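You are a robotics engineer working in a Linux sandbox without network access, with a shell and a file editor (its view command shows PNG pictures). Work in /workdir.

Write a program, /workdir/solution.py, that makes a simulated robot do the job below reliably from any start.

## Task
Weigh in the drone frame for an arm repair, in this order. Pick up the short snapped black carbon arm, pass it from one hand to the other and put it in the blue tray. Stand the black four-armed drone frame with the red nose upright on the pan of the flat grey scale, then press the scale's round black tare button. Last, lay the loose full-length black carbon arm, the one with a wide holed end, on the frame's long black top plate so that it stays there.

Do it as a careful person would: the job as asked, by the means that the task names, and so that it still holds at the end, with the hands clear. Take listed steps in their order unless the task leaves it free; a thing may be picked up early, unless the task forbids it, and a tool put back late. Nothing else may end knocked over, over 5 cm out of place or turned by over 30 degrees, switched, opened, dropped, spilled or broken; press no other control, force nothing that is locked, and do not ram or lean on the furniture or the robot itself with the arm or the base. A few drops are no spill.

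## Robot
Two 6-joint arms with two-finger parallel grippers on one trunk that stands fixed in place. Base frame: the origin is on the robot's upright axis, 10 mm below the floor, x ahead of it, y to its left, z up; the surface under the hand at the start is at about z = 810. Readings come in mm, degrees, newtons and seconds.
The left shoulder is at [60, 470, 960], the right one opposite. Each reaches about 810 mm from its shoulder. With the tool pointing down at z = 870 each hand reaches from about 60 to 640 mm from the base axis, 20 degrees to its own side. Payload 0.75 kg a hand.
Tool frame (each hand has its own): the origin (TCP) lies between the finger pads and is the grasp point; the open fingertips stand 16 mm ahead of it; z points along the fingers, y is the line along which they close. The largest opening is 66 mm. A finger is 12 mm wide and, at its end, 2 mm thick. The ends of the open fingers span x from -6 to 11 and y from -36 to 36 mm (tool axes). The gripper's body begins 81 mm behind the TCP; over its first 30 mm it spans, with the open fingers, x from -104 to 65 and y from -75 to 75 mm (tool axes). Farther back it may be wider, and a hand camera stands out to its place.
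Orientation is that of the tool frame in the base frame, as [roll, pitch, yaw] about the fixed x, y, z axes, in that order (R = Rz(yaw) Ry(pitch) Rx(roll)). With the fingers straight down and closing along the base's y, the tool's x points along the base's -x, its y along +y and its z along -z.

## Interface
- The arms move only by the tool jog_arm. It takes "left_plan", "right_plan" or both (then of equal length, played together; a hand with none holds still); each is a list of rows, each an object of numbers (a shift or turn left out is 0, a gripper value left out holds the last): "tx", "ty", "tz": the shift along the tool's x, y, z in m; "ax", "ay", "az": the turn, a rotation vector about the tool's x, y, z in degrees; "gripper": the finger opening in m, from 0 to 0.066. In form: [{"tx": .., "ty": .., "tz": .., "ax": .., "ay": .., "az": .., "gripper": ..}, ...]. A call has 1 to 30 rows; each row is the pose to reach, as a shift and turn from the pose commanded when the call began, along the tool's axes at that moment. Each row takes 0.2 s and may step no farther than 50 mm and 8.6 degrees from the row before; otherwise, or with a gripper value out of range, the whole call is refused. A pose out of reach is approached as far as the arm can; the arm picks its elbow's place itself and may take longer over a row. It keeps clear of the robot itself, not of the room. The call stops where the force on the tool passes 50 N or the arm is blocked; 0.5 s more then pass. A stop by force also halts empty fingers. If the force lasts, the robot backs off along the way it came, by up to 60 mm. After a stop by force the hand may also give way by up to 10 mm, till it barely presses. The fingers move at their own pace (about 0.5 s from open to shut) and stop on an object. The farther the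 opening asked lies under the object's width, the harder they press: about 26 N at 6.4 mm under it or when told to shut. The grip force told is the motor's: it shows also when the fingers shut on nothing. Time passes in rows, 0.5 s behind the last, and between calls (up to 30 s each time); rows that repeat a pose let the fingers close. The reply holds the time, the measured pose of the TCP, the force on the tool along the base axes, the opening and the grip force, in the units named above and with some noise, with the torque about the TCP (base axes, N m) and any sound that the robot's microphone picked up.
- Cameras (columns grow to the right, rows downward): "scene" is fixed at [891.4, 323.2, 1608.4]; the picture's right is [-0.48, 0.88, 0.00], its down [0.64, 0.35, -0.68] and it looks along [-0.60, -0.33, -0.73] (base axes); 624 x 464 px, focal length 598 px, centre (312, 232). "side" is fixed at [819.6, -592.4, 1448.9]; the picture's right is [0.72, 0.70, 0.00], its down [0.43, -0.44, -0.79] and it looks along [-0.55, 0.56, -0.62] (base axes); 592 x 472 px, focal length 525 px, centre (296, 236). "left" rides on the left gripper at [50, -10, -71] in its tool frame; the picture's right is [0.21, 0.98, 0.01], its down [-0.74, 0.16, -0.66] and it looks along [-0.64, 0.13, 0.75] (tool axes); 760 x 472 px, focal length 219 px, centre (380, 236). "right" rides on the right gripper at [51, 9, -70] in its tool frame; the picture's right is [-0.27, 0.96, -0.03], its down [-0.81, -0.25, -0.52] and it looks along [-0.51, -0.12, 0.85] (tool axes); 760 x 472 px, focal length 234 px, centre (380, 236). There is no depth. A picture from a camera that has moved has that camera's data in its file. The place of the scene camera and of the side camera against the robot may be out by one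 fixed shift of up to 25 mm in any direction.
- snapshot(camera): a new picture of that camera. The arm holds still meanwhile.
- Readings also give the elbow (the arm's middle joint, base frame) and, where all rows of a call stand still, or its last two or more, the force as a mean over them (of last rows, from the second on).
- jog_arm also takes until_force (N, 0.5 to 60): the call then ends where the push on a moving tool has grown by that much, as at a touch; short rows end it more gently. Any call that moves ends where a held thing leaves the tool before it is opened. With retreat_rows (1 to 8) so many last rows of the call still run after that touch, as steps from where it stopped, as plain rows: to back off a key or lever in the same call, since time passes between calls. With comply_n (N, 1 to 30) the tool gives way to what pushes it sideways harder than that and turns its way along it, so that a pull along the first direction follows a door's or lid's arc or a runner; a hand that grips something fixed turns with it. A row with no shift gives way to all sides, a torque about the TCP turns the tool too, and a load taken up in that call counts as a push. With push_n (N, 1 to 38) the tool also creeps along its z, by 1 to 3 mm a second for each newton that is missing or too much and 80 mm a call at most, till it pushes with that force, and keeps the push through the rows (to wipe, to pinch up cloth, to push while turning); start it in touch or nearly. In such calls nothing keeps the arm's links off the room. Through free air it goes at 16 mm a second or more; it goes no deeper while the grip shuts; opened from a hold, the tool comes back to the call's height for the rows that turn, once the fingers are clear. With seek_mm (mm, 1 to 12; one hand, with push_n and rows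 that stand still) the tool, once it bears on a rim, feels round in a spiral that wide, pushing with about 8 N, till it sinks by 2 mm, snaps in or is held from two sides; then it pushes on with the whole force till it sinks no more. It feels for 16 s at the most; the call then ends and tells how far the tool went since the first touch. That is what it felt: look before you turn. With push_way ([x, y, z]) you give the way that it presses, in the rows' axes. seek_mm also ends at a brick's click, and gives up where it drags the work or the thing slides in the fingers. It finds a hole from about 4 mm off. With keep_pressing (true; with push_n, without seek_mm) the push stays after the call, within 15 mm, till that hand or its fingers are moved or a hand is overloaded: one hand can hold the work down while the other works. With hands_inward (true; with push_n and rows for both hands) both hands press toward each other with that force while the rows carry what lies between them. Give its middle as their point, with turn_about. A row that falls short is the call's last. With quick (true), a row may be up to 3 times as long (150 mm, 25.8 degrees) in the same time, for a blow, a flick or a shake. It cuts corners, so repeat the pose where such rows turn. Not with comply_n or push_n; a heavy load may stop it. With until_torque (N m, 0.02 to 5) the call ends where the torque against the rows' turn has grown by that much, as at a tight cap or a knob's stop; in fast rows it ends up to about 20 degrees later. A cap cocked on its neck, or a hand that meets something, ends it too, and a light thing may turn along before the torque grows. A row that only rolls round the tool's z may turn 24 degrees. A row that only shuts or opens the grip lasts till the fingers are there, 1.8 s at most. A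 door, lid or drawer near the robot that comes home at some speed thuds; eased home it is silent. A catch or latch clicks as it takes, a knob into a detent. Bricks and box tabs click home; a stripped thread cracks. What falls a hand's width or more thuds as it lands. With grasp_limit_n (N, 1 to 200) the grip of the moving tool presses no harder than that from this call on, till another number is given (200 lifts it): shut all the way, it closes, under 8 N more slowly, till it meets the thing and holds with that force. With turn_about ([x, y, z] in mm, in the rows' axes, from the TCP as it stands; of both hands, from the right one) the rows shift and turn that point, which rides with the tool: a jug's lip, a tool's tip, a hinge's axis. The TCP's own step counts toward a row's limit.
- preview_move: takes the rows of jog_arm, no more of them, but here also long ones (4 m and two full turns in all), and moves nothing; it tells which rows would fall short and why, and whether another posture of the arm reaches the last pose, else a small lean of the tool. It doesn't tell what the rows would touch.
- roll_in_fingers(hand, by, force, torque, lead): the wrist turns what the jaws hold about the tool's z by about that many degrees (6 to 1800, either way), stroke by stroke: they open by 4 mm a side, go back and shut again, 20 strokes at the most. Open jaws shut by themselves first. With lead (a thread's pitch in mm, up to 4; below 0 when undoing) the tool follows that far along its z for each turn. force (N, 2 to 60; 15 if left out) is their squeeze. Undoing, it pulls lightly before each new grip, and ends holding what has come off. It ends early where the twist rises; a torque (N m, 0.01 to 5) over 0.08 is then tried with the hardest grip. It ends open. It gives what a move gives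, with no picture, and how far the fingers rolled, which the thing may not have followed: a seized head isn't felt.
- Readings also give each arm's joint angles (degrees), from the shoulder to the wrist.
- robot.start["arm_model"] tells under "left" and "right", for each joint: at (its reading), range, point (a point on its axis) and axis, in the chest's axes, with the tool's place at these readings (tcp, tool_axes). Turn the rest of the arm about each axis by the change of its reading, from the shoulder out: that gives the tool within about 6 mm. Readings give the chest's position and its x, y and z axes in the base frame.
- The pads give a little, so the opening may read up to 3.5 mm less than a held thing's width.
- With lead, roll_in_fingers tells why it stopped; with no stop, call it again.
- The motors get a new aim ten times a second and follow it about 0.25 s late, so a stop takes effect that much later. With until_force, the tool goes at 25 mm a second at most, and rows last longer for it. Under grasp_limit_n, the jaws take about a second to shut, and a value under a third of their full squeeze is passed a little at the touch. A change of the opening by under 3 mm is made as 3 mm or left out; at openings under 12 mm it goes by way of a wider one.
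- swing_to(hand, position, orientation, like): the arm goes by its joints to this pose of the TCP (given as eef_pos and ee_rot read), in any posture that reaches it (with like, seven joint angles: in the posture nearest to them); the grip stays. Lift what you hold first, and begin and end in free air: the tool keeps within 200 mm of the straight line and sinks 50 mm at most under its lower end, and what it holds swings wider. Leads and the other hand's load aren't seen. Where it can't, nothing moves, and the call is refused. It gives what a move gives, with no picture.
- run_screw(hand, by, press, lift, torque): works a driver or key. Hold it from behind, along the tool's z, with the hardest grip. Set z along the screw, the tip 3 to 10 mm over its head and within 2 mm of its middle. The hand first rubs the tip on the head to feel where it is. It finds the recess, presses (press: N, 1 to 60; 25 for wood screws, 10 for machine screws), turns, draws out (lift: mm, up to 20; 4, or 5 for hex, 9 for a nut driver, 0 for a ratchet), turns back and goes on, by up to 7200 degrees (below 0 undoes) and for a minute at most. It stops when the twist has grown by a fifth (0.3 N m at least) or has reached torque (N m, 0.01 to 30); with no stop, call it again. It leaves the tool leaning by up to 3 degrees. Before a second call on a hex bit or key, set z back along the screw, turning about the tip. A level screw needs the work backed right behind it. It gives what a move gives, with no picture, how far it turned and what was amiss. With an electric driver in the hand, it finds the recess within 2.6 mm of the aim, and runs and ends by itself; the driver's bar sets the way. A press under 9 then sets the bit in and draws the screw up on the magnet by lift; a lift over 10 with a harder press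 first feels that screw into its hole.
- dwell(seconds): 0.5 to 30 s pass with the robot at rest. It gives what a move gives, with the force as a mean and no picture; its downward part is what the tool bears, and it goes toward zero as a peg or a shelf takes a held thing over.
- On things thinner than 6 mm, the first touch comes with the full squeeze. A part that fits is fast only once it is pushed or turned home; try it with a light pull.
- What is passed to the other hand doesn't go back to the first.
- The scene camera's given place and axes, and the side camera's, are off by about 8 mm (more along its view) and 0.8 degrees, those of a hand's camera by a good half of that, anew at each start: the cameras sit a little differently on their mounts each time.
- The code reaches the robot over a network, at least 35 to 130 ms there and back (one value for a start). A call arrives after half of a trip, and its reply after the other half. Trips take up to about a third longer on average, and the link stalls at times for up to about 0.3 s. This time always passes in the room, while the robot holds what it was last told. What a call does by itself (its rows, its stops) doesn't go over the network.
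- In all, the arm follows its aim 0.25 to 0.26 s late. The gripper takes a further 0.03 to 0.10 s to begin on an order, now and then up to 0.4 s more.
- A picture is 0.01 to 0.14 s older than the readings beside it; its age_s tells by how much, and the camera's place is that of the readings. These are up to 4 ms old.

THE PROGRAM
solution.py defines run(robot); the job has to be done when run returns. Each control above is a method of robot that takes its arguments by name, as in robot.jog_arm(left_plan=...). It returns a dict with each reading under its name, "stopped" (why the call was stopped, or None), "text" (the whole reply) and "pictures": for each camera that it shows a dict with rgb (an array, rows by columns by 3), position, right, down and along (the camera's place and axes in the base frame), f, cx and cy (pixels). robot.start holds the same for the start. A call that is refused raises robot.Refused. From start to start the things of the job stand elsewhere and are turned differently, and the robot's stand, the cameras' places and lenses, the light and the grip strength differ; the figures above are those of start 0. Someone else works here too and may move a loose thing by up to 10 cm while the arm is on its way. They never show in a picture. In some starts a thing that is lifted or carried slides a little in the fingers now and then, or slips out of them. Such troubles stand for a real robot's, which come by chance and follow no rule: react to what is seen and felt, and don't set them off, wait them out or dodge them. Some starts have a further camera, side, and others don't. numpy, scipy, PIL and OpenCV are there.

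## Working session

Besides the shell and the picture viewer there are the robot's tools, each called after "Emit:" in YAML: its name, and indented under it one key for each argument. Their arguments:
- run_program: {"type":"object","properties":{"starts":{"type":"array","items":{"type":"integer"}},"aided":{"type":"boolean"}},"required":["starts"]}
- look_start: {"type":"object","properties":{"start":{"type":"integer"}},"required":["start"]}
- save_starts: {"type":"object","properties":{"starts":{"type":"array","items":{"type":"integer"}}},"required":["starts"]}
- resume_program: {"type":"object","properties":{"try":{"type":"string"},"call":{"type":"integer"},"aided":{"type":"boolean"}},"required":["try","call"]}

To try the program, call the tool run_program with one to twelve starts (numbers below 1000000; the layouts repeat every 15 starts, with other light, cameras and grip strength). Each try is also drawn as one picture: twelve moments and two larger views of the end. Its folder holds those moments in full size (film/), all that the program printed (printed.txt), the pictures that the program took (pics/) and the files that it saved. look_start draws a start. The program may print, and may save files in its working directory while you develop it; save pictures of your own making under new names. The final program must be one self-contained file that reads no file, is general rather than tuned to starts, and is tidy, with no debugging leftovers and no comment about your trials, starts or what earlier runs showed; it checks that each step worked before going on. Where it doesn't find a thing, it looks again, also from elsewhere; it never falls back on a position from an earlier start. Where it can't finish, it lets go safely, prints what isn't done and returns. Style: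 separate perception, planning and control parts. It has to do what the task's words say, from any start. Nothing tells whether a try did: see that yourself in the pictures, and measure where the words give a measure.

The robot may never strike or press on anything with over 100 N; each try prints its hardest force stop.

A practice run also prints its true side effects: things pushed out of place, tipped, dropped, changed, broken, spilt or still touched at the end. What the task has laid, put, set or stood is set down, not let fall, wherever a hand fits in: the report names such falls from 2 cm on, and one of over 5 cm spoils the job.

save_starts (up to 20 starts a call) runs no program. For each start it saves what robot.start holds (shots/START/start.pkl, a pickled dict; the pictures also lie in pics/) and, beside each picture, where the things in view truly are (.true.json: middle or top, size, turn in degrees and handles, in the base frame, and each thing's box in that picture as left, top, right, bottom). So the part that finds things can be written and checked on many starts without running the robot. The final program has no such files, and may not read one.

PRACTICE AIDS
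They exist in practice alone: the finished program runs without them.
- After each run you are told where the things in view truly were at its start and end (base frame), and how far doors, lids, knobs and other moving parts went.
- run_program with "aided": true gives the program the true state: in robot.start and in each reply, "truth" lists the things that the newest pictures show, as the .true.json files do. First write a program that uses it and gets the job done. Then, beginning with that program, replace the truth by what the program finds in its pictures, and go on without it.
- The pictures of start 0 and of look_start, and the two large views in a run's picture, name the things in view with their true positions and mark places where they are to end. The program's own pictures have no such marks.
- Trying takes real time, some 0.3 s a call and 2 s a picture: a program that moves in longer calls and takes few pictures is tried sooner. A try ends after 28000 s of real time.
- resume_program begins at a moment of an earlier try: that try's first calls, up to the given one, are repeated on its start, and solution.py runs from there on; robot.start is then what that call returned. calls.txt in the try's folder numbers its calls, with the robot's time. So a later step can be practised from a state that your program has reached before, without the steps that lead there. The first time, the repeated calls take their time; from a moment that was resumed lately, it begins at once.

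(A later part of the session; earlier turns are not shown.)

```bash
cd /workdir/dev; cat parts/90_job.py
```

```text
# ======================================================================
# The job
# ======================================================================

REPLANS = 4
MISHAPS = 12


class Job:
    """The steps of the task. Each can be begun again from whatever state a mishap has left."""

    def __init__(self, robot):
        self.robot = robot
        self.world = World(robot.start)
        self.eyes = Eyes(robot, self.world)
        self.planner = Planner(self.world)
        self.arms = {hand: Arm(robot, self.world, hand) for hand in HANDS}
        self.taker = None
        self.tared = False
        self.steps = [
            ("pass the snapped arm from hand to hand and put it in the tray", self.put_snapped_arm_in_tray,
             lambda: self.taker and self.world.rests_on(SNAPPED, TRAY_FLOOR, TRAY_HALF_FLOOR)),
            ("stand the drone frame on the scale", self.stand_frame_on_scale,
             lambda: self.world.rests_on(FRAME, PAN_MIDDLE, (20, 20))),
            ("press the tare button", self.press_tare_button, lambda: self.tared),
            ("lay the spare arm on the frame's top plate", self.lay_spare_arm_on_frame,
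             lambda: self.world.rests_on(SPARE, TOP_PLATE_MIDDLE, (30, 14))),
        ]

    # ---- getting about ----

    def go(self, hand, target, gap=None):
        """Travel with an empty hand, with the other one out of the way."""
        self.park(OTHER_HAND[hand])
        self.arms[hand].travel(target, self.world.bench + 110, gap)

    def park(self, hand):
        rest = self.planner.rest(hand)
        if not self.world.held_by(hand) and separation(self.arms[hand].tool, rest)[0] > 70:
            self.arms[hand].travel(rest, self.world.bench + 110)

    def carry(self, name, goal):
        """Bring a held thing over a pose, just clear of what lies between."""
        height = max(self.world.bench + CARRY_HEIGHT[name], goal[2, 3])
        target = raised(goal, height - goal[2, 3]) @ self.world.grip(name)
        self.arms[self.world.holder(name)].travel(target, target[2, 3])

    def back_off(self):
        """Draw empty hands back from whatever they are near."""
        for hand, arm in self.arms.items():
            if not self.world.held_by(hand) and arm.tool[2, 3] < self.world.bench + 80:
                arm.move(self.planner.backed_off(hand, arm.tool, 60))

    # ---- finding things ----

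    def survey(self):
        pictures = {camera: self.world.note_picture(camera, data)
                    for camera, data in self.robot.start["pictures"].items()}
        fixed = [pictures[camera] for camera in self.eyes.fixed]
        for name in SHAPES:
            self.eyes.search(fixed, name)
        self.eyes.study(fixed + [pictures[hand] for hand in HANDS], SHAPES)

    def find(self, name):
        """Find a thing that is not where it was thought to be, from one viewpoint after another."""
        def found_by(cameras):
            pictures = [self.eyes.take(camera) for camera in cameras]
            return name in self.eyes.study(pictures, SHAPES) or self.eyes.search(pictures, name)

        self.world.unconfirmed.add(name)
        loaded = [hand for hand in HANDS if self.world.held_by(hand)]
        for hand in HANDS:
            self.park(hand)
        for hand in loaded:
            arm = self.arms[hand]
            arm.move(shifted(arm.tool, [0, 0.4 * (self.planner.rest(hand)[1, 3] - arm.tool[1, 3]), 0]))
        if found_by(self.eyes.fixed + loaded):
            return
        for hand, lookout in [] if loaded else self.planner.lookouts(name):
            self.go(hand, lookout, WIDEST_GAP)
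            if found_by([hand]):
                return
        raise Trouble(f"the {name} is nowhere to be seen")

    # ---- picking up and setting down ----

    def pick(self, name, hands, grips, goals=None):
        """Approach a thing in stages, looking at each, and plan anew if it has been moved."""
        for _ in range(REPLANS):
            grip = self.planner.grip(name, hands, grips, goals and goals())
            if self.approach(name, grip):
                break
        else:
            raise Trouble(f"the {name} does not stay in sight")
        arm = self.arms[grip.hand]
        target = self.world.frame(name) @ grip.pose
        arm.move(raised(target, 13), within=2.5)
        if name == FRAME:
            arm.move(target, within=3.0)
        else:
            arm.touch_down(target[2, 3])
        arm.grasp(name)
        arm.move(raised(arm.tool, 32))
        self.eyes.look([grip.hand], [name])

    def approach(self, name, grip):
        """Bring a hand near a pose on a thing; returns whether the thing is still where the plan had it."""
        planned = self.world.frame(name)
        for distance, move in ((110, partial(self.go, grip.hand)), (45, self.arms[grip.hand].move)):
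            move(self.planner.backed_off(grip.hand, self.world.frame(name) @ grip.pose, distance), OPEN_GAP[name])
            if name not in self.eyes.look([grip.hand], [name]):
                self.eyes.false_leads[name].append(self.world.frame(name))
                self.find(name)
                return False
            if not alike(planned, self.world.frame(name), 15, 10):
                return False
        return True

    def set_down(self, name, goals):
        """Carry a held thing to the best of its goals, look at both again, and lower it until it rests."""
        hand, bearer = self.world.holder(name), BEARER[name]
        arm = self.arms[hand]
        self.park(OTHER_HAND[hand])
        for _ in range(REPLANS):
            planned, grip = self.world.frame(bearer), self.world.grip(name)
            goal = self.planner.landing(name, goals())
            self.carry(name, goal)
            if bearer not in self.eyes.look([*self.eyes.fixed, hand], [name, bearer]):
                self.find(bearer)
            elif alike(planned, self.world.frame(bearer), 12, 8) and alike(grip, self.world.grip(name), 12, 8):
                break
        else:
            raise Trouble(f"the {bearer} does not stay in sight")
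        goal = self.world.frame(bearer) @ inverse(planned) @ goal
        target = goal @ self.world.grip(name)
        ground = apply(goal, SHAPES[name].corners)[:, 2].min()
        target = raised(target, max(0.0, ground - apply(target, FINGER_TIP)[:, 2].min()))
        arm.move(raised(target, 13), within=4.0)
        arm.touch_down(target[2, 3])
        arm.ease_off(0.3 if name == FRAME else 2.0)
        arm.release()
        arm.move(raised(arm.tool, 30))
        arm.move(self.planner.backed_off(hand, arm.tool, 60), WIDEST_GAP)
        self.eyes.look([hand], [name, bearer])

    # ---- the steps ----

    def hand_over(self):
        giver = self.arms[self.world.holder(SNAPPED)]
        taker = self.arms[OTHER_HAND[giver.hand]]
        self.park(taker.hand)
        self.carry(SNAPPED, self.planner.meeting())
        self.eyes.look([giver.hand], [SNAPPED])

        def target(distance):
            return withdrawn(self.world.frame(SNAPPED) @ self.planner.taking_grip(), distance)

        self.go(taker.hand, target(90), OPEN_GAP[SNAPPED])
        self.eyes.look([taker.hand], [SNAPPED])
        taker.move(target(30))
        self.eyes.look([giver.hand], [SNAPPED])
        if SNAPPED not in self.eyes.look([taker.hand], [SNAPPED]):
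            raise Trouble("the snapped arm cannot be made out between the hands")
        taker.move(target(0), within=2.0)
        taker.grasp(SNAPPED)
        giver.release()
        self.taker = taker.hand
        giver.move(withdrawn(giver.tool, 70))

    def put_snapped_arm_in_tray(self):
        if not self.taker:
            if not self.world.holder(SNAPPED):
                giver = "right" if self.world.frame(SNAPPED)[1, 3] < self.world.frame(TRAY)[1, 3] else "left"
                self.pick(SNAPPED, [giver], giving_grips())
            self.hand_over()
        elif not self.world.holder(SNAPPED):
            self.pick(SNAPPED, [self.taker], middle_grips(SNAPPED), self.planner.tray_goals)
        self.set_down(SNAPPED, self.planner.tray_goals)

    def stand_frame_on_scale(self):
        self.tared = False
        if not self.world.holder(FRAME):
            self.pick(FRAME, HANDS, plate_grips(), self.planner.pan_goals)
        self.set_down(FRAME, self.planner.pan_goals)

    def press_tare_button(self):
        """Press harder each time until the display has gone from the frame's weight to a lone zero."""
        for force in (8.0, 18.0, 32.0):
            press = self.planner.grip(SCALE, HANDS, self.planner.presses())
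            if not self.approach(SCALE, press):
                return
            arm = self.arms[press.hand]
            target = self.world.frame(SCALE) @ press.pose
            arm.move(raised(target, 13), within=2.0)
            arm.touch_down(target[2, 3] - BUTTON_TRAVEL, force)
            arm.move(self.planner.backed_off(press.hand, arm.tool, 70))
            arm.move(self.planner.display_view(press.hand), WIDEST_GAP)
            readings = (self.eyes.display_digits(camera) for camera in [press.hand, *self.eyes.fixed])
            digits = next(filter(None, readings), None)
            self.tared = arm.clicked if digits is None else digits == 1
            if self.tared:
                return
        raise Trouble("the scale does not show zero")

    def lay_spare_arm_on_frame(self):
        if not self.world.holder(SPARE):
            self.pick(SPARE, HANDS, middle_grips(SPARE), self.planner.plate_goals)
        self.set_down(SPARE, self.planner.plate_goals)

    # ---- the order of work ----

    def open_steps(self):
        return [(words, do) for words, do, done in self.steps if len(self.world.places) < len(SHAPES) or not done()]

    def advance(self):
        """Do the next thing that is due; returns whether the job is complete."""
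        self.back_off()
        for name in SHAPES:
            if name not in self.world.places or name in self.world.unconfirmed:
                self.find(name)
        if self.open_steps():
            self.open_steps()[0][1]()
            return False
        for hand in HANDS:
            self.park(hand)
        self.eyes.look(self.eyes.fixed, SHAPES)
        return not self.open_steps()

    def let_go(self):
        """Set whatever is held down where it is, and take the hands away."""
        for hand, arm in self.arms.items():
            name = self.world.held_by(hand)
            if name:
                foot = self.world.frame(name)[:3, 3]
                height = arm.tool[2, 3] - foot[2] + self.world.bench + self.world.surface_under(name, foot)
                for _ in range(REPLANS):
                    with contextlib.suppress(Trouble):
                        arm.touch_down(height)
                        break
                arm.release()
        self.back_off()
        for hand in HANDS:
            self.park(hand)


def run(robot):
    job = Job(robot)
    job.survey()
    for _ in range(len(job.steps) + 1 + MISHAPS):
        try:
            if job.advance():
                print("The job is done.")
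                return
        except Trouble as trouble:
            print(f"Trouble: {trouble}.")
            job.planner.avoid_last_choice()
    with contextlib.suppress(Trouble):
        job.let_go()
    for words, _ in job.open_steps():
        print(f"Not done: {words}.")
```

```bash
cd /workdir/dev; cat parts/30_vision.py parts/40_estimator.py
```

```text
# ======================================================================
# Perception, part 1: outlines in one picture
# ======================================================================

SHAPE_ERROR = np.array([0.35, 0.35, 0.35, 0.3, 0.3, 0.2, 1.0])


def sample(image, pixels, order=1):
    return ndimage.map_coordinates(image, [pixels[..., 1], pixels[..., 0]], order=order, mode="nearest")


class Picture:
    """A picture, the pose told for its camera, the pose believed, and a mask of what is hidden."""

    def __init__(self, name, data):
        self.name = name
        self.colour = cv2.GaussianBlur(np.asarray(data["rgb"], np.float32), (0, 0), 0.7)
        self.grey = self.colour.mean(axis=2)
        self.focal = data["f"]
        self.centre = np.array([data["cx"], data["cy"]]) - 0.5
        axes = Rotation.from_matrix(np.column_stack([data["right"], data["down"], data["along"]]))
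        self.told = pose(axes.as_matrix(), data["position"])
        self.camera = self.told
        self.hidden = self.blank()
        self.postures = {}

    def blank(self):
        return np.zeros(self.grey.shape, np.uint8)

    def local(self, points):
        return (points - self.camera[:3, 3]) @ self.camera[:3, :3]

    def project(self, points):
        local = self.local(points)
        return np.clip(local[..., :2] / np.maximum(local[..., 2:], 0.5) * self.focal + self.centre, -3e4, 3e4)

    def shows(self, points):
        pixels = self.project(points)
        inside = ((pixels > 3) & (pixels < np.array(self.grey.shape[::-1]) - 4)).all(axis=-1)
        return inside & (self.local(points)[..., 2] > 15) & (sample(self.hidden, pixels, 0) == 0)

    def colours(self, points):
        """The colours of those of the points that are in view."""
        pixels = self.project(points[self.shows(points)])
        return np.column_stack([sample(self.colour[..., k], pixels) for k in range(3)]) + 1.0

    def draw_hull(self, mask, points, near=4.0):
        depth = self.local(points)[:, 2] - near
        if (depth <= 0).all():
            return
        cuts = [a + (b - a) * da / (da - db) for a, da in zip(points[depth > 0], depth[depth > 0])
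                for b, db in zip(points[depth <= 0], depth[depth <= 0])]
        pixels = self.project(np.vstack([points[depth > 0], *cuts]))
        cv2.fillConvexPoly(mask, cv2.convexHull(pixels.round().astype(np.int32)), 1)

    def draw_slabs(self, mask, slabs, frame):
        for slab in slabs:
            corners = apply(frame, slab.corners)
            if slab.contrast == 0 or self.local(corners)[:, 2].min() < 5:
                self.draw_hull(mask, corners)
                continue
            foot, top = np.split(self.project(corners).round().astype(np.int32), 2)
            for face in [foot, top, *np.stack([foot, top, np.roll(top, 1, 0), np.roll(foot, 1, 0)], axis=1)]:
                cv2.fillPoly(mask, [face], 1)
        return mask

    def rectified(self, frame, half_size, cell):
        """The colours on the x-y plane of a frame (rows along y), and where they are in view."""
        xs, ys = [np.arange(-round(half / cell), round(half / cell) + 1) * cell for half in half_size]
        grid = np.meshgrid(xs, ys)
        points = apply(frame, np.dstack([*grid, np.zeros_like(grid[0])]))
        pixels = self.project(points).astype(np.float32)
        colours = cv2.remap(self.colour, pixels[..., 0], pixels[..., 1], cv2.INTER_LINEAR,
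                            borderMode=cv2.BORDER_REPLICATE)
        return colours, self.shows(points), points


def slab_contour(picture, shape, frame):
    """Silhouette points in the thing's axes, their dark-to-light normals, and the share in view."""
    own = picture.draw_slabs(picture.blank(), [slab for slab in shape.slabs if slab.contrast == 0], frame)
    eye = np.linalg.solve(frame, picture.camera[:, 3])[:3]
    points, normals = [], []
    for slab in shape.slabs:
        if slab.contrast == 0:
            continue
        top, foot = picture.project(apply(frame, slab.top)), picture.project(apply(frame, slab.foot))
        onward = at_height(slab.normals[:, ::-1] * [-0.1, 0.1], 0.0)
        outward = unit(picture.project(apply(frame, slab.top + onward)) - top)[:, ::-1] * [-1, 1]
        facing = ((foot - top) * outward).sum(axis=1, keepdims=True) > 0
        usable = sample(own, np.where(facing, foot, top), 0) == 0
        if slab.shadowed:
            toward_eye = (unit(eye - slab.top)[:, :2] * slab.normals).sum(axis=1)
            usable &= (toward_eye < 0.1) | (toward_eye > 0.3)
            outward[toward_eye > 0.3] *= -1
        points.append(np.where(facing, slab.foot, slab.top)[usable])
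        normals.append(slab.contrast * outward[usable])
    points, normals = np.vstack(points), np.vstack(normals)
    shown = picture.shows(apply(frame, points))
    return points[shown], normals[shown], shown.sum() / max(len(shown), 1)


def finger_contour(picture, gap, frame):
    """The same for the ends of the fingers, in the tool's axes."""
    points, normals = [], []
    for corners in both_fingers(FINGER_END, gap):
        pixels = picture.project(apply(frame, corners))
        hull = cv2.convexHull(pixels.astype(np.float32), returnPoints=False).ravel()
        for a, b in zip(hull, np.roll(hull, -1)):
            if max(corners[a, 2], corners[b, 2]) > 0 and np.linalg.norm(corners[a] - corners[b]) > 4:
                normal = unit(pixels[b] - pixels[a])[::-1] * [1, -1]
                points.append(corners[a] + np.linspace(0.12, 0.88, 11)[:, None] * (corners[b] - corners[a]))
                normals += [normal * np.sign(normal @ (pixels[a] - pixels.mean(axis=0)))] * 11
    return np.vstack(points), np.array(normals), 1.0


def find_edges(picture, pixels, normals, reach):
    """How far along each normal the steepest rise of brightness lies, and where there is one."""
    stations = np.arange(-reach - 0.75, reach + 0.76, 0.25)
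    profiles = sample(picture.grey, pixels[:, None] + normals[:, None] * stations[:, None])
    rises = profiles[:, 6:] - profiles[:, :-6]
    offsets = stations[3:-3]
    peaks = (rises[:, 1:-1] >= rises[:, :-2]) & (rises[:, 1:-1] > rises[:, 2:])
    merit = peaks * rises[:, 1:-1] / (profiles[:, 4:-4] + 30) * (1 - 0.5 * (offsets[1:-1] / reach) ** 2)
    best = merit.argmax(axis=1) + 1
    before, peak, after = (rises[np.arange(len(best)), best + k] for k in (-1, 0, 1))
    fraction = np.clip(0.5 * (after - before) / np.maximum(2 * peak - before - after, 1e-6), -1, 1)
    return offsets[best] + 0.25 * fraction, (merit.max(axis=1) > 0) & (peak > 6)


@dataclass
class Fit:
    """A fitted outline. The weight matrix whitens errors of shift, turn and width in the thing's axes."""
    frame: np.ndarray
    width: float
    weight: np.ndarray
    support: float
    shown: float
    convincing: bool = False

    @property
    def merit(self):
        return self.support * self.shown ** 0.25


def sized(frame, size=0.0, width=0.0):
    """A frame that also enlarges a shape, and widens it further, by so many percent."""
    return frame @ np.diag([*((1 + size / 100) * np.array([1, 1 + width / 100, 1])), 1])


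def fit_outline(picture, contour, start, spread, size=0.0, reach=3.0):
    """Pull a contour onto the picture's edges from a pose about `reach` millimetres off."""
    prior = np.diag(np.r_[spread, 0.4] ** -2.0)
    state = np.zeros(8)
    per_mm = picture.focal / max(picture.local(start[:3, 3])[2], 60)
    for window in np.geomspace(np.clip(reach * per_mm, 3, 14), 2.5, 7):
        frame = sized(start @ small_motion(state), size, state[6])
        points, normals, shown = contour(frame)
        if len(points) < 15:
            return None
        offsets, found = find_edges(picture, picture.project(apply(frame, points)), normals, window)
        local = picture.local(apply(frame, points))
        pull = np.column_stack([normals, -(normals * local[:, :2]).sum(axis=1) / local[:, 2]])
        pull = (pull * picture.focal / local[:, 2:]) @ picture.camera[:3, :3].T @ frame[:3, :3]
        jacobian = np.column_stack([pull, np.radians(np.cross(points, pull)), pull[:, 1] * points[:, 1] / 100,
                                    np.ones(len(pull))])
        misses = offsets - state[7]
        noise = np.hypot(0.35, 0.2 * np.linalg.norm(pull, axis=1))
        weights = found / (noise ** 2 + (misses * 2.5 / window) ** 2) * min(1.0, 40 / len(points))
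        information = jacobian.T @ (jacobian * weights[:, None])
        state += np.linalg.solve(information + prior, jacobian.T @ (weights * misses) - prior @ state)
    information = information[:7, :7] - np.outer(information[7, :7], information[7, :7]) / (information + prior)[7, 7]
    values, vectors = np.linalg.eigh(np.linalg.solve(np.eye(7) + information * SHAPE_ERROR ** 2, information))
    support = float(np.mean(found * np.exp(-(misses / (3 * noise)) ** 2)))
    return Fit(start @ small_motion(state), state[6], (vectors * np.sqrt(np.abs(values))).T, support, shown)


def best_contrast(picture, contour, frames):
    """Of many similar poses, the one whose contour best parts dark from light."""
    points, normals, _ = contour(frames[len(frames) // 2])
    pixels = picture.project(np.einsum("fij,pj->fpi", frames[:, :3, :3], points) + frames[:, None, :3, 3])
    level = np.log(cv2.GaussianBlur(picture.grey, (0, 0), 1.2) + 15)
    steps = sample(level, pixels + 2.5 * normals, 0) - sample(level, pixels - 2.5 * normals, 0)
    return frames[np.tanh(steps / 0.6).sum(axis=1).argmax()]


def edge_directions(picture, shape, middle, half_size):
    """Edge normals from above, as complex numbers: near edges at a thing's foot, far edges at its top."""
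    total = 0
    for height, side in zip(shape.search_heights, (1, -1)):
        plane = pose(place=np.add(middle, [0, 0, height]))
        colours, shown, points = picture.rectified(plane, half_size, shape.search_cell)
        level = cv2.GaussianBlur(np.log(colours + 15) @ np.float32(shape.search_colour), (0, 0), 1.0)
        if shape.glossy:
            level = 3 * (level - cv2.GaussianBlur(level, (0, 0), 1.5))
        slopes = np.dstack(np.gradient(level)[::-1])
        steepness = np.linalg.norm(slopes, axis=2)
        chosen = side * (slopes * (picture.camera[:2, 3] - points[..., :2])).sum(axis=2) > 0
        strength = steepness / np.hypot(ndimage.maximum_filter(steepness, 7), 0.04)
        total += (unit(slopes) @ [1, 1j]) ** (1 + shape.glossy) * strength * chosen * ndimage.binary_erosion(shown)
    return total, points


def propose_places(picture, shape, middle, half_size, yaws, count):
    """The likeliest poses of a thing that lies flat, at the height of `middle`, in a region around it."""
    def planes(values):
        return np.dstack([values.real, values.imag]).astype(np.float32)

    cell = shape.search_cell
    margin = int(shape.radius / cell) + 2
    directions, points = edge_directions(picture, shape, middle, np.add(half_size, margin * cell))
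    edged = [slab for slab in shape.slabs if slab.contrast]
    outline = np.vstack([slab.top[:, :2] for slab in edged]) @ [1, 1j]
    normals = np.vstack([slab.normals * slab.contrast for slab in edged]) @ [1, 1j]
    scores = []
    for turn in np.exp(1j * np.radians(yaws)):
        cells = np.round(outline * turn / cell) + margin * (1 + 1j)
        template = np.zeros((2 * margin + 1, 2 * margin + 1), complex)
        np.add.at(template, (cells.imag.astype(int), cells.real.astype(int)), (normals * turn) ** (1 + shape.glossy))
        scores.append(cv2.matchTemplate(planes(directions), planes(template / len(normals)), cv2.TM_CCORR))
    best, best_yaw = np.max(scores, axis=0), np.argmax(scores, axis=0)
    places = []
    while len(places) < count and best.max() > 0.12:
        row, column = np.unravel_index(best.argmax(), best.shape)
        places.append(flat_pose(*points[row + margin, column + margin, :2], middle[2], yaws[best_yaw[row, column]]))
        cv2.circle(best, (int(column), int(row)), int(25 / cell), 0, -1)
    return places


def red_share(picture, frame):
    """How much of the frame's nose and battery socket look red if it stands at this pose."""
    share = 0.0
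    for slab in (FRAME_NOSE, FRAME_SOCKET):
        red, green, blue = picture.colour[picture.draw_slabs(picture.blank(), [slab], frame) > picture.hidden].T
        share += np.sum((red > 1.7 * np.maximum(green, blue)) & (red > 45)) / max(len(red), 20)
    return share


def lettering_length(picture, frame):
    """The length of the writing on the display of a scale at this pose, or None if it is not legible."""
    cell = 0.5
    colours, shown, _ = picture.rectified(frame @ pose(place=DISPLAY_MIDDLE), (9.5, 27.5), cell)
    grey = colours.mean(axis=2) + 1
    ink = (1 - grey / ndimage.grey_closing(grey, 15)) * shown
    columns = ndimage.uniform_filter1d(ink, 5, axis=1).max(axis=1)
    if shown.mean(axis=1).min() < 0.6 or columns.max() < 0.08:
        return None
    return cell * np.ptp(np.flatnonzero(columns > 0.45 * columns.max()))


def turned_end_for_end(name, frame):
    hub = FRAME_HUB if name == FRAME else np.zeros(3)
    return frame @ flat_pose(*(2 * hub), 180)


def has_right_colours(picture, name, frame):
    """Whether the inside of a fitted outline has the thing's colour, compared with its surroundings."""
    slabs = SHAPES[name].slabs[:4 if name == FRAME else 1]
    rim = np.vstack([slab.top for slab in slabs])
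    outward = at_height(np.vstack([slab.normals for slab in slabs]), 0.0)
    depths = (4,) if name in CARBON else (15, 35, 55)
    inside = picture.colours(apply(frame, np.vstack([rim - depth * outward for depth in depths])))
    around = picture.colours(apply(frame, rim + (depths[0] + 8) * outward))
    if min(len(inside), len(around)) < 8:
        return False
    ratios = inside / np.percentile(around, 70, axis=0)
    ratio, blue_share = np.median(ratios, axis=0), np.mean(ratios[:, 2] > 1.25 * ratios[:, 0] + 0.03)
    if name == TRAY:
        return blue_share > 0.3 and np.mean(ratios[:, 2] < 0.9 * ratios.max(axis=1)) < 0.05
    if name == SCALE:
        return 0.3 < ratio.mean() < 1.2 and ratio.max() < 1.3 * ratio.min()
    return ratio.mean() < 0.6 and blue_share < 0.6


def stands_out(picture, name, frame):
    """Whether a fitted arm has lighter ground beyond both ends and sides, unlike a part of something larger."""
    slab = SHAPES[name].slabs[0]
    inside = picture.colours(apply(frame, slab.top * [0.8, 0, 1]))
    (back, right), (front, left) = slab.outline.min(axis=0), slab.outline.max(axis=0)
    spots = np.array([[back - 9, 0, 2], [front + 12, 0, 2], [-15, right - 6, 2], [-15, left + 6, 2]])
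    patches = [picture.colours(apply(frame, spot + box_corners((-3, 0, 3), (-2, 2), [0]))) for spot in spots]
    grounds = [np.median(patch) for patch in patches if len(patch)]
    return bool(grounds and len(inside)) and min(grounds) > max(1.5 * np.median(inside), 0.55 * np.median(grounds))


# ======================================================================
# Perception, part 2: one least-squares estimate from all that was seen and felt
# ======================================================================

class Evidence:
    """A whitened error as a function of some unknowns, linearised anew when these have moved."""

    def __init__(self, keys, error):
        self.keys, self.error = keys, error
        self.origin = self.value = self.jacobian = None

    def linearised(self, estimator):
        columns = np.concatenate([estimator.columns[key] for key in self.keys])
        now = estimator.state[columns]
        if self.origin is None or np.abs(now - self.origin).max() > 0.7:
            self.origin, self.value = now, self.error()
            self.jacobian = np.zeros((len(self.value), len(columns)))
            for k, column in enumerate(columns):
                estimator.state[column] += 1e-3
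                self.jacobian[:, k] = (self.error() - self.value) / 1e-3
                estimator.state[column] = now[k]
        return columns, self.value + self.jacobian @ (now - self.origin), self.jacobian


class Estimator:
    """Named unknowns, each zero with a given spread at first, fitted to all evidence."""

    def __init__(self):
        self.columns, self.evidence = {}, []
        self.state, self.spread = np.zeros(0), np.zeros(0)

    def __getitem__(self, key):
        return self.state[self.columns[key]]

    def unknown(self, spread, key=None):
        key = len(self.columns) if key is None else key
        self.columns[key] = len(self.state) + np.arange(len(spread))
        self.state, self.spread = np.r_[self.state, np.zeros(len(spread))], np.r_[self.spread, spread]
        return key

    def _normal_equations(self):
        matrix, gradient = np.diag(self.spread ** -2), self.state / self.spread ** 2
        for evidence in self.evidence:
            columns, value, jacobian = evidence.linearised(self)
            trust = 1.0 if evidence is self.evidence[-1] else 1 / (1 + value @ value / 30)
            matrix[np.ix_(columns, columns)] += trust * jacobian.T @ jacobian
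            gradient[columns] += trust * jacobian.T @ value
        return linalg.cho_factor(matrix), gradient

    def surprise(self, evidence):
        """The squared distance, in standard deviations, of new evidence from what is expected."""
        columns, value, jacobian = evidence.linearised(self)
        spread_out = np.zeros((len(self.state), len(value)))
        spread_out[columns] = jacobian.T
        expected = spread_out.T @ linalg.cho_solve(self._normal_equations()[0], spread_out)
        return float(value @ np.linalg.solve(expected + np.eye(len(value)), value))

    def offer(self, evidence, limit=30.0):
        """Take the evidence in unless it contradicts what is known."""
        if self.surprise(evidence) > limit:
            return False
        self.evidence.append(evidence)
        for _ in range(8):
            step = linalg.cho_solve(*self._normal_equations())
            self.state -= step
            if np.abs(step).max() < 0.2:
                break
        return True
```

```bash
cd /workdir/dev; cat parts/50_world.py parts/60_eyes.py
```

```text
# ======================================================================
# Perception, part 3: the belief about the robot and the things
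# ======================================================================

BENCH_GUESS = 805.0
ARM_SPREAD = [1.5, 1.5, 1.5, 3, 3, 3, 15, 15, 15, 1.5]
PLAY_SPREAD = [0.12, 0.15, 0.15, 0.25, 0.25, 0.25]
HAND_MOUNT_SPREAD = [2.8, 2.8, 5.6, 0.45, 0.45, 0.45]
FIXED_MOUNT_SPREAD = [15, 15, 18, 0.9, 0.9, 0.9]
FLAT_SPREAD = [200, 200, 0.5, 0.4, 0.4, 90]
LEANING_SPREAD = [200, 200, 10, 8, 12, 90]
HELD_SPREAD = [2.5, 1, 2.5, 5, 4, 3]
SLID_SPREAD = [10, 1.5, 7, 8, 16, 5]
MISJUDGED_SPREAD = [20, 20, 20, 10, 16, 10]


@dataclass
class Posture:
    """An arm's readings at one moment, and the unknown play of its joints there."""
    hand: str
    told: np.ndarray
    joints: np.ndarray
    gap: float
    play: int


@dataclass
class Place:
    """A thing's pose over the bench or in a hand: a first guess, and the unknown that corrects it."""
    guess: np.ndarray
    correction: int
    hand: str = None


def read_pose(reply, hand):
    axes = Rotation.from_euler("xyz", reply[f"{hand}_ee_rot"], degrees=True).as_matrix()
    return pose(axes, reply[f"{hand}_eef_pos"])


class World:
    """Where the hands, the cameras and the things truly are, as far as is known."""

    def __init__(self, start):
        chest = pose(np.transpose(start["chest axes"]), start["chest position"])
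        self.kinematics = {hand: Kinematics(start["arm_model"][hand], chest) for hand in HANDS}
        self.estimate = Estimator()
        self.postures, self.brackets, self.places = {}, {}, {}
        self.handled, self.unconfirmed = set(), set()
        self.estimate.unknown([25], "bench")
        for name in SHAPES:
            self.estimate.unknown([2, 2], name)
        for camera in start["pictures"]:
            self.estimate.unknown(HAND_MOUNT_SPREAD if camera in HANDS else FIXED_MOUNT_SPREAD, (camera, "mount"))
        for hand in HANDS:
            self.estimate.unknown(ARM_SPREAD, hand)
            self.brackets[hand] = inverse(read_pose(start, hand)) @ Picture(hand, start["pictures"][hand]).told
            self._note_posture(hand, read_pose(start, hand), start[f"{hand}_finger_gap"], fresh_play=True)

    def _note_posture(self, hand, told, gap, fresh_play=False):
        play = self.estimate.unknown(PLAY_SPREAD) if fresh_play else self.postures[hand].play
        self.postures[hand] = Posture(hand, told, self.kinematics[hand].backward(told), gap, play)

    def note_readings(self, reply):
        for hand in HANDS:
            self._note_posture(hand, read_pose(reply, hand), reply[f"{hand}_finger_gap"])

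    def note_picture(self, camera, data):
        picture = Picture(camera, data)
        if camera in HANDS:
            told = picture.told @ inverse(self.brackets[camera])
            self._note_posture(camera, told, self.postures[camera].gap, fresh_play=True)
        picture.postures = dict(self.postures)
        return picture

    @property
    def bench(self):
        return BENCH_GUESS + self.estimate["bench"][0]

    def _joint_errors(self, posture, joints):
        errors = self.estimate[posture.hand]
        return errors[:6] + errors[9] * self.kinematics[posture.hand].levers(joints) + self.estimate[posture.play]

    def tool(self, hand, postures=None):
        posture = (postures or self.postures)[hand]
        joints = posture.joints + self._joint_errors(posture, posture.joints)
        return shifted(self.kinematics[hand].forward(joints), self.estimate[hand][6:9])

    def joints_for(self, hand, tool):
        """What the joints read when the tool truly is at this pose."""
        joints = self.kinematics[hand].backward(shifted(tool, -self.estimate[hand][6:9]), reserve=4.5)
        return joints - self._joint_errors(self.postures[hand], joints)

    def lens(self, hand):
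        return self.brackets[hand] @ small_motion(self.estimate[hand, "mount"])

    def camera(self, picture):
        if picture.name in HANDS:
            return self.tool(picture.name, picture.postures) @ self.lens(picture.name)
        return picture.told @ small_motion(self.estimate[picture.name, "mount"])

    def _frame_at(self, place, postures):
        correction = small_motion(self.estimate[place.correction])
        if place.hand:
            return self.tool(place.hand, postures) @ correction @ place.guess
        return raised(place.guess @ correction, self.bench)

    def frame(self, name):
        return self._frame_at(self.places[name], self.postures)

    def point(self, name, local):
        """Where a point of a thing's nominal shape is."""
        return apply(sized(self.frame(name), *self.estimate[name]), local)

    def holder(self, name):
        return self.places[name].hand

    def held_by(self, hand):
        return next((name for name, place in self.places.items() if place.hand == hand), None)

    def grip(self, name):
        """The pose of the tool in the axes of the thing that it holds."""
        return inverse(self.frame(name)) @ self.tool(self.holder(name))

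    def surface_under(self, name, point):
        """The height over the bench of whatever would bear a thing at this point."""
        height = 0.0
        for other, (middle, half_size) in SURFACES.items():
            if name in CARBON and other != name and other in self.places and not self.holder(other):
                if (np.abs(apply(inverse(self.frame(other)), point) - middle)[:2] < half_size).all():
                    height = max(height, self.point(other, middle)[2] - self.bench)
        return height

    def rests_on(self, name, middle, half_size):
        """Whether a thing was seen to lie level on this patch of the thing that is to bear it."""
        local = inverse(self.frame(BEARER[name])) @ self.frame(name)
        return (not self.holder(name) and name not in self.unconfirmed and local[2, 2] > 0.98
                and (np.abs(local[:3, 3] - middle) < [*half_size, 6]).all())

    def _flat_place(self, name, frame):
        guess = flat_pose(*frame[:2, 3], self.surface_under(name, frame[:3, 3]), yaw_of(frame))
        return Place(guess, self.estimate.unknown(FLAT_SPREAD))

    def note_release(self, name):
        self.places[name] = self._flat_place(name, self.frame(name))
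        self.unconfirmed.add(name)

    def note_grasp(self, name, hand):
        """The fingers have squared and centred the thing between them."""
        guess = inverse(self.tool(hand)) @ self.frame(name)
        turn = np.degrees(np.cross(guess[:3, 1] * np.sign(guess[1, 1]), [0, 1, 0]))
        if name == FRAME:
            turn -= guess[:3, 0] * (turn @ guess[:3, 0])
        guess = pose(rotation(turn)) @ guess
        guess[1, 3] = 0.0
        self.places[name] = Place(guess, self.estimate.unknown(HELD_SPREAD), hand)
        self.handled.add(name)

    def _offer(self, picture, fit, keys, frame, sizes):
        seen, assumed_size = inverse(picture.camera) @ fit.frame, sizes()[0]

        def error():
            expected = inverse(self.camera(picture)) @ frame()
            size, width = sizes()
            expected[:3, 3] *= (100 + assumed_size) / (100 + size)
            miss = inverse(seen) @ expected
            return fit.weight @ np.r_[miss[:3, 3], rotation_vector(miss[:3, :3]), width - fit.width]

        return self.estimate.offer(Evidence([(picture.name, "mount"), *keys], error))

    def note_fingers(self, picture, fit):
        return self._offer(picture, fit, [], lambda: self.tool(picture.name, picture.postures), lambda: (0, 0))

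    def _places_for(self, picture, name, fit):
        """The places that could explain a sighting, the likeliest first. Only a convincing one shows a change."""
        known = self.places.get(name)
        if known and alike(fit.frame, self.frame(name), 120, 30):
            yield known
        if fit.convincing and known and known.hand:
            yield replace(known, correction=self.estimate.unknown(SLID_SPREAD))
            if picture.name == OTHER_HAND[known.hand]:
                yield replace(known, correction=self.estimate.unknown(MISJUDGED_SPREAD))
        elif fit.convincing:
            yield self._flat_place(name, fit.frame)
            if name in self.handled:
                yield Place(flat_pose(*fit.frame[:2, 3], 12, yaw_of(fit.frame)), self.estimate.unknown(LEANING_SPREAD))

    def note_sighting(self, picture, name, fit):
        """Take in a fitted outline; returns whether any place of the thing agrees with it."""
        for place in self._places_for(picture, name, fit):
            keys = [name, "bench", place.correction]
            for hand in HANDS:
                if (hand == picture.name) != (hand == place.hand):
                    keys += [hand, picture.postures[hand].play]
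            if self._offer(picture, fit, keys, partial(self._frame_at, place, picture.postures),
                           lambda: self.estimate[name]):
                self.places[name] = place
                self.unconfirmed.discard(name)
                return True
        return False

    def robot_hulls(self, picture):
        """Convex pieces of the robot that may hide something in a picture."""
        for hand, posture in picture.postures.items():
            tool = self.tool(hand, picture.postures)
            yield from (apply(tool, finger) for finger in both_fingers(FINGER_HULL, posture.gap))
            if hand != picture.name:
                yield from (apply(tool, box) for box in HAND_BODY)
                knots = [*self.kinematics[hand].chain(posture.joints)[1][[1, 2, 4]], apply(tool, [0, 0, -130])]
                thickness = box_corners(*[(-30, 30)] * 3)
                yield from (np.vstack([a + thickness, b + thickness]) for a, b in zip(knots, knots[1:]))


# ======================================================================
# Perception, part 4: looking for things
# ======================================================================

WORK_MIDDLE, WORK_HALF_SIZE = (500.0, 0.0), (310.0, 620.0)
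NEARBY = 130.0


def motion_grid(*ranges):
    return np.array([small_motion(values) for values in itertools.product(*ranges)])


class Eyes:
    """Takes pictures, finds things in them and tells the world about it."""

    def __init__(self, robot, world):
        self.robot, self.world = robot, world
        self.fixed = [camera for camera in robot.start["pictures"] if camera not in HANDS]
        self.finger_sightings = dict.fromkeys(HANDS, 0)
        self.sightings = dict.fromkeys(robot.start["pictures"], 0)
        self.false_leads = {name: [] for name in SHAPES}
        self.mount_errors = motion_grid(range(-8, 9), range(-8, 9), range(-14, 15, 2), [0], [0], [0])
        self.slides = motion_grid(range(-20, 21, 2), [-1, 0, 1], range(-12, 13, 3), [0], range(-30, 31, 6), [-3, 0, 3])

    def take(self, camera):
        return self.world.note_picture(camera, self.robot.snapshot(camera=camera)["pictures"][camera])

    def _prepare(self, picture, name):
        """Give the picture its believed camera, and mask what could be taken for part of the thing."""
        picture.camera = self.world.camera(picture)
        mask = picture.blank()
        for hull in self.world.robot_hulls(picture):
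            picture.draw_hull(mask, hull)
        for other in self.world.places:
            if other != name and other in CARBON:
                picture.draw_slabs(mask, SHAPES[other].slabs, self.world.frame(other))
        picture.hidden = cv2.dilate(mask, np.ones((5, 5), np.uint8))

    def _check_mount(self, picture):
        """Learn from the outline of the fingertips how a hand's camera sits."""
        hand = picture.name
        if hand not in HANDS or self.finger_sightings[hand] >= 3 or self.world.held_by(hand):
            return
        picture.camera = self.world.camera(picture)
        contour = partial(finger_contour, picture, picture.postures[hand].gap)
        tools = picture.camera @ self.mount_errors @ inverse(self.world.lens(hand))
        fit = fit_outline(picture, contour, best_contrast(picture, contour, tools), [4, 4, 4, 0.5, 0.5, 0.5, 0.3])
        if fit and fit.support > 0.6:
            self.finger_sightings[hand] += self.world.note_fingers(picture, fit)

    def _fits(self, picture, name, starts):
        """The believable fits from these first guesses."""
        tilt = 10 if name in self.world.handled else 3
        contour = partial(slab_contour, picture, SHAPES[name])
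        fits = [fit_outline(picture, contour, start, [15, 15, 15, tilt, tilt, 8, 2], self.world.estimate[name][0],
                            reach=3.5 * SHAPES[name].search_cell) for start in starts]
        return [fit for fit in fits if fit and self._judge(picture, name, fit)]

    def _judge(self, picture, name, fit):
        """Whether a fit is believable; marks it as convincing if it would do as the only evidence."""
        sure = SHAPES[name].sure_support
        if fit.support < sure - 0.08 or fit.shown < 0.12 or not has_right_colours(picture, name, fit.frame):
            return False
        if name == FRAME and picture.name in self.fixed and fit.shown > 0.85:
            if red_share(picture, turned_end_for_end(name, fit.frame)) > red_share(picture, fit.frame) + 0.1:
                return False
        held = name in self.world.places and self.world.holder(name)
        if not held and name in (SNAPPED, SPARE) and not stands_out(picture, name, fit.frame):
            sure = 0.96
        fit.convincing = fit.support > sure and fit.shown > (0.25 if held else 0.45)
        return True

    def _candidates(self, picture, name, middle, half_size):
        """Fits of a thing that is about level, in a region of the bench."""
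        shape = SHAPES[name]
        heights = [self.world.bench]
        if name in self.world.handled:
            heights = [] if self.world.holder(name) else [self.world.bench, self.world.bench + PAN_MIDDLE[2]]
            if all(abs(height - self.world.frame(name)[2, 3]) > 8 for height in heights):
                heights.append(self.world.frame(name)[2, 3])
        yaws = np.arange(0, 360 if name == SPARE else 180, 4 if shape.radius > 100 else 6)
        count = 8 if max(half_size) > 5 * shape.radius else 3
        starts = [start for height in heights
                  for start in propose_places(picture, shape, [*middle, height], half_size, yaws, count)]
        if name in (SNAPPED, SCALE, FRAME):
            starts += [turned_end_for_end(name, start) for start in starts]
        return self._fits(picture, name, starts)

    def _follow(self, picture, name, wanted):
        """Look for a thing at its believed place and, if it is wanted, wherever it may have got to from there."""
        self._prepare(picture, name)
        believed, hand = self.world.frame(name), self.world.holder(name)
        fits = self._fits(picture, name, [believed])
        if wanted and not any(fit.support > 0.92 for fit in fits):
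            if hand:
                slid = self.world.tool(hand) @ self.slides @ inverse(self.world.grip(name))
                contour = partial(slab_contour, picture, SHAPES[name])
                fits += self._fits(picture, name, [best_contrast(picture, contour, slid)])
            if hand != picture.name:
                fits += self._candidates(picture, name, believed[:2, 3], np.full(2, 40.0 if hand else NEARBY))
        fits.sort(key=lambda fit: 0.05 * (separation(fit.frame, believed)[1] > 90) - fit.merit)
        calibrated = self.sightings[picture.name] >= 2
        for fit in fits[:3]:
            confirming = calibrated and alike(fit.frame, believed, 10, 12)
            if (fit.convincing or confirming) and self.world.note_sighting(picture, name, fit):
                self.sightings[picture.name] += fit.convincing
                return True
        return False

    def study(self, pictures, wanted):
        """Measure what the pictures show, searching nearby for the wanted things; returns those seen."""
        seen = set()
        for picture in pictures:
            self._check_mount(picture)
            for name in SHAPES:
                if name in self.world.places and self._follow(picture, name, name in wanted):
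                    seen.add(name)
        return seen

    def look(self, cameras, wanted):
        return self.study([self.take(camera) for camera in cameras], wanted)

    def display_digits(self, camera):
        """How many digits the scale shows, or None if its display cannot be read."""
        picture = self.take(camera)
        self.study([picture], [SCALE])
        self._prepare(picture, SCALE)
        length = lettering_length(picture, sized(self.world.frame(SCALE), *self.world.estimate[SCALE]))
        return length and round((length - UNIT_LENGTH) / DIGIT_LENGTH)

    def search(self, pictures, name):
        """Look for a thing all over the bench."""
        finds = []
        for picture in pictures:
            self._prepare(picture, name)
            for fit in self._candidates(picture, name, WORK_MIDDLE, WORK_HALF_SIZE):
                mm_per_pixel = picture.local(fit.frame[:3, 3])[2] / picture.focal
                doubts = sum(separation(fit.frame, lead)[0] < 40 for lead in self.false_leads[name])
                redness = red_share(picture, fit.frame) if name == FRAME else 0.0
                if fit.convincing and fit.shown > (0.85 if name in (SNAPPED, SPARE) else 0.5):
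                    finds.append((fit.merit + 0.1 * redness - 0.03 * mm_per_pixel - 0.2 * doubts, picture, fit))
        finds.sort(key=lambda find: -find[0])
        return any(self.world.note_sighting(picture, name, fit) for _, picture, fit in finds)
```

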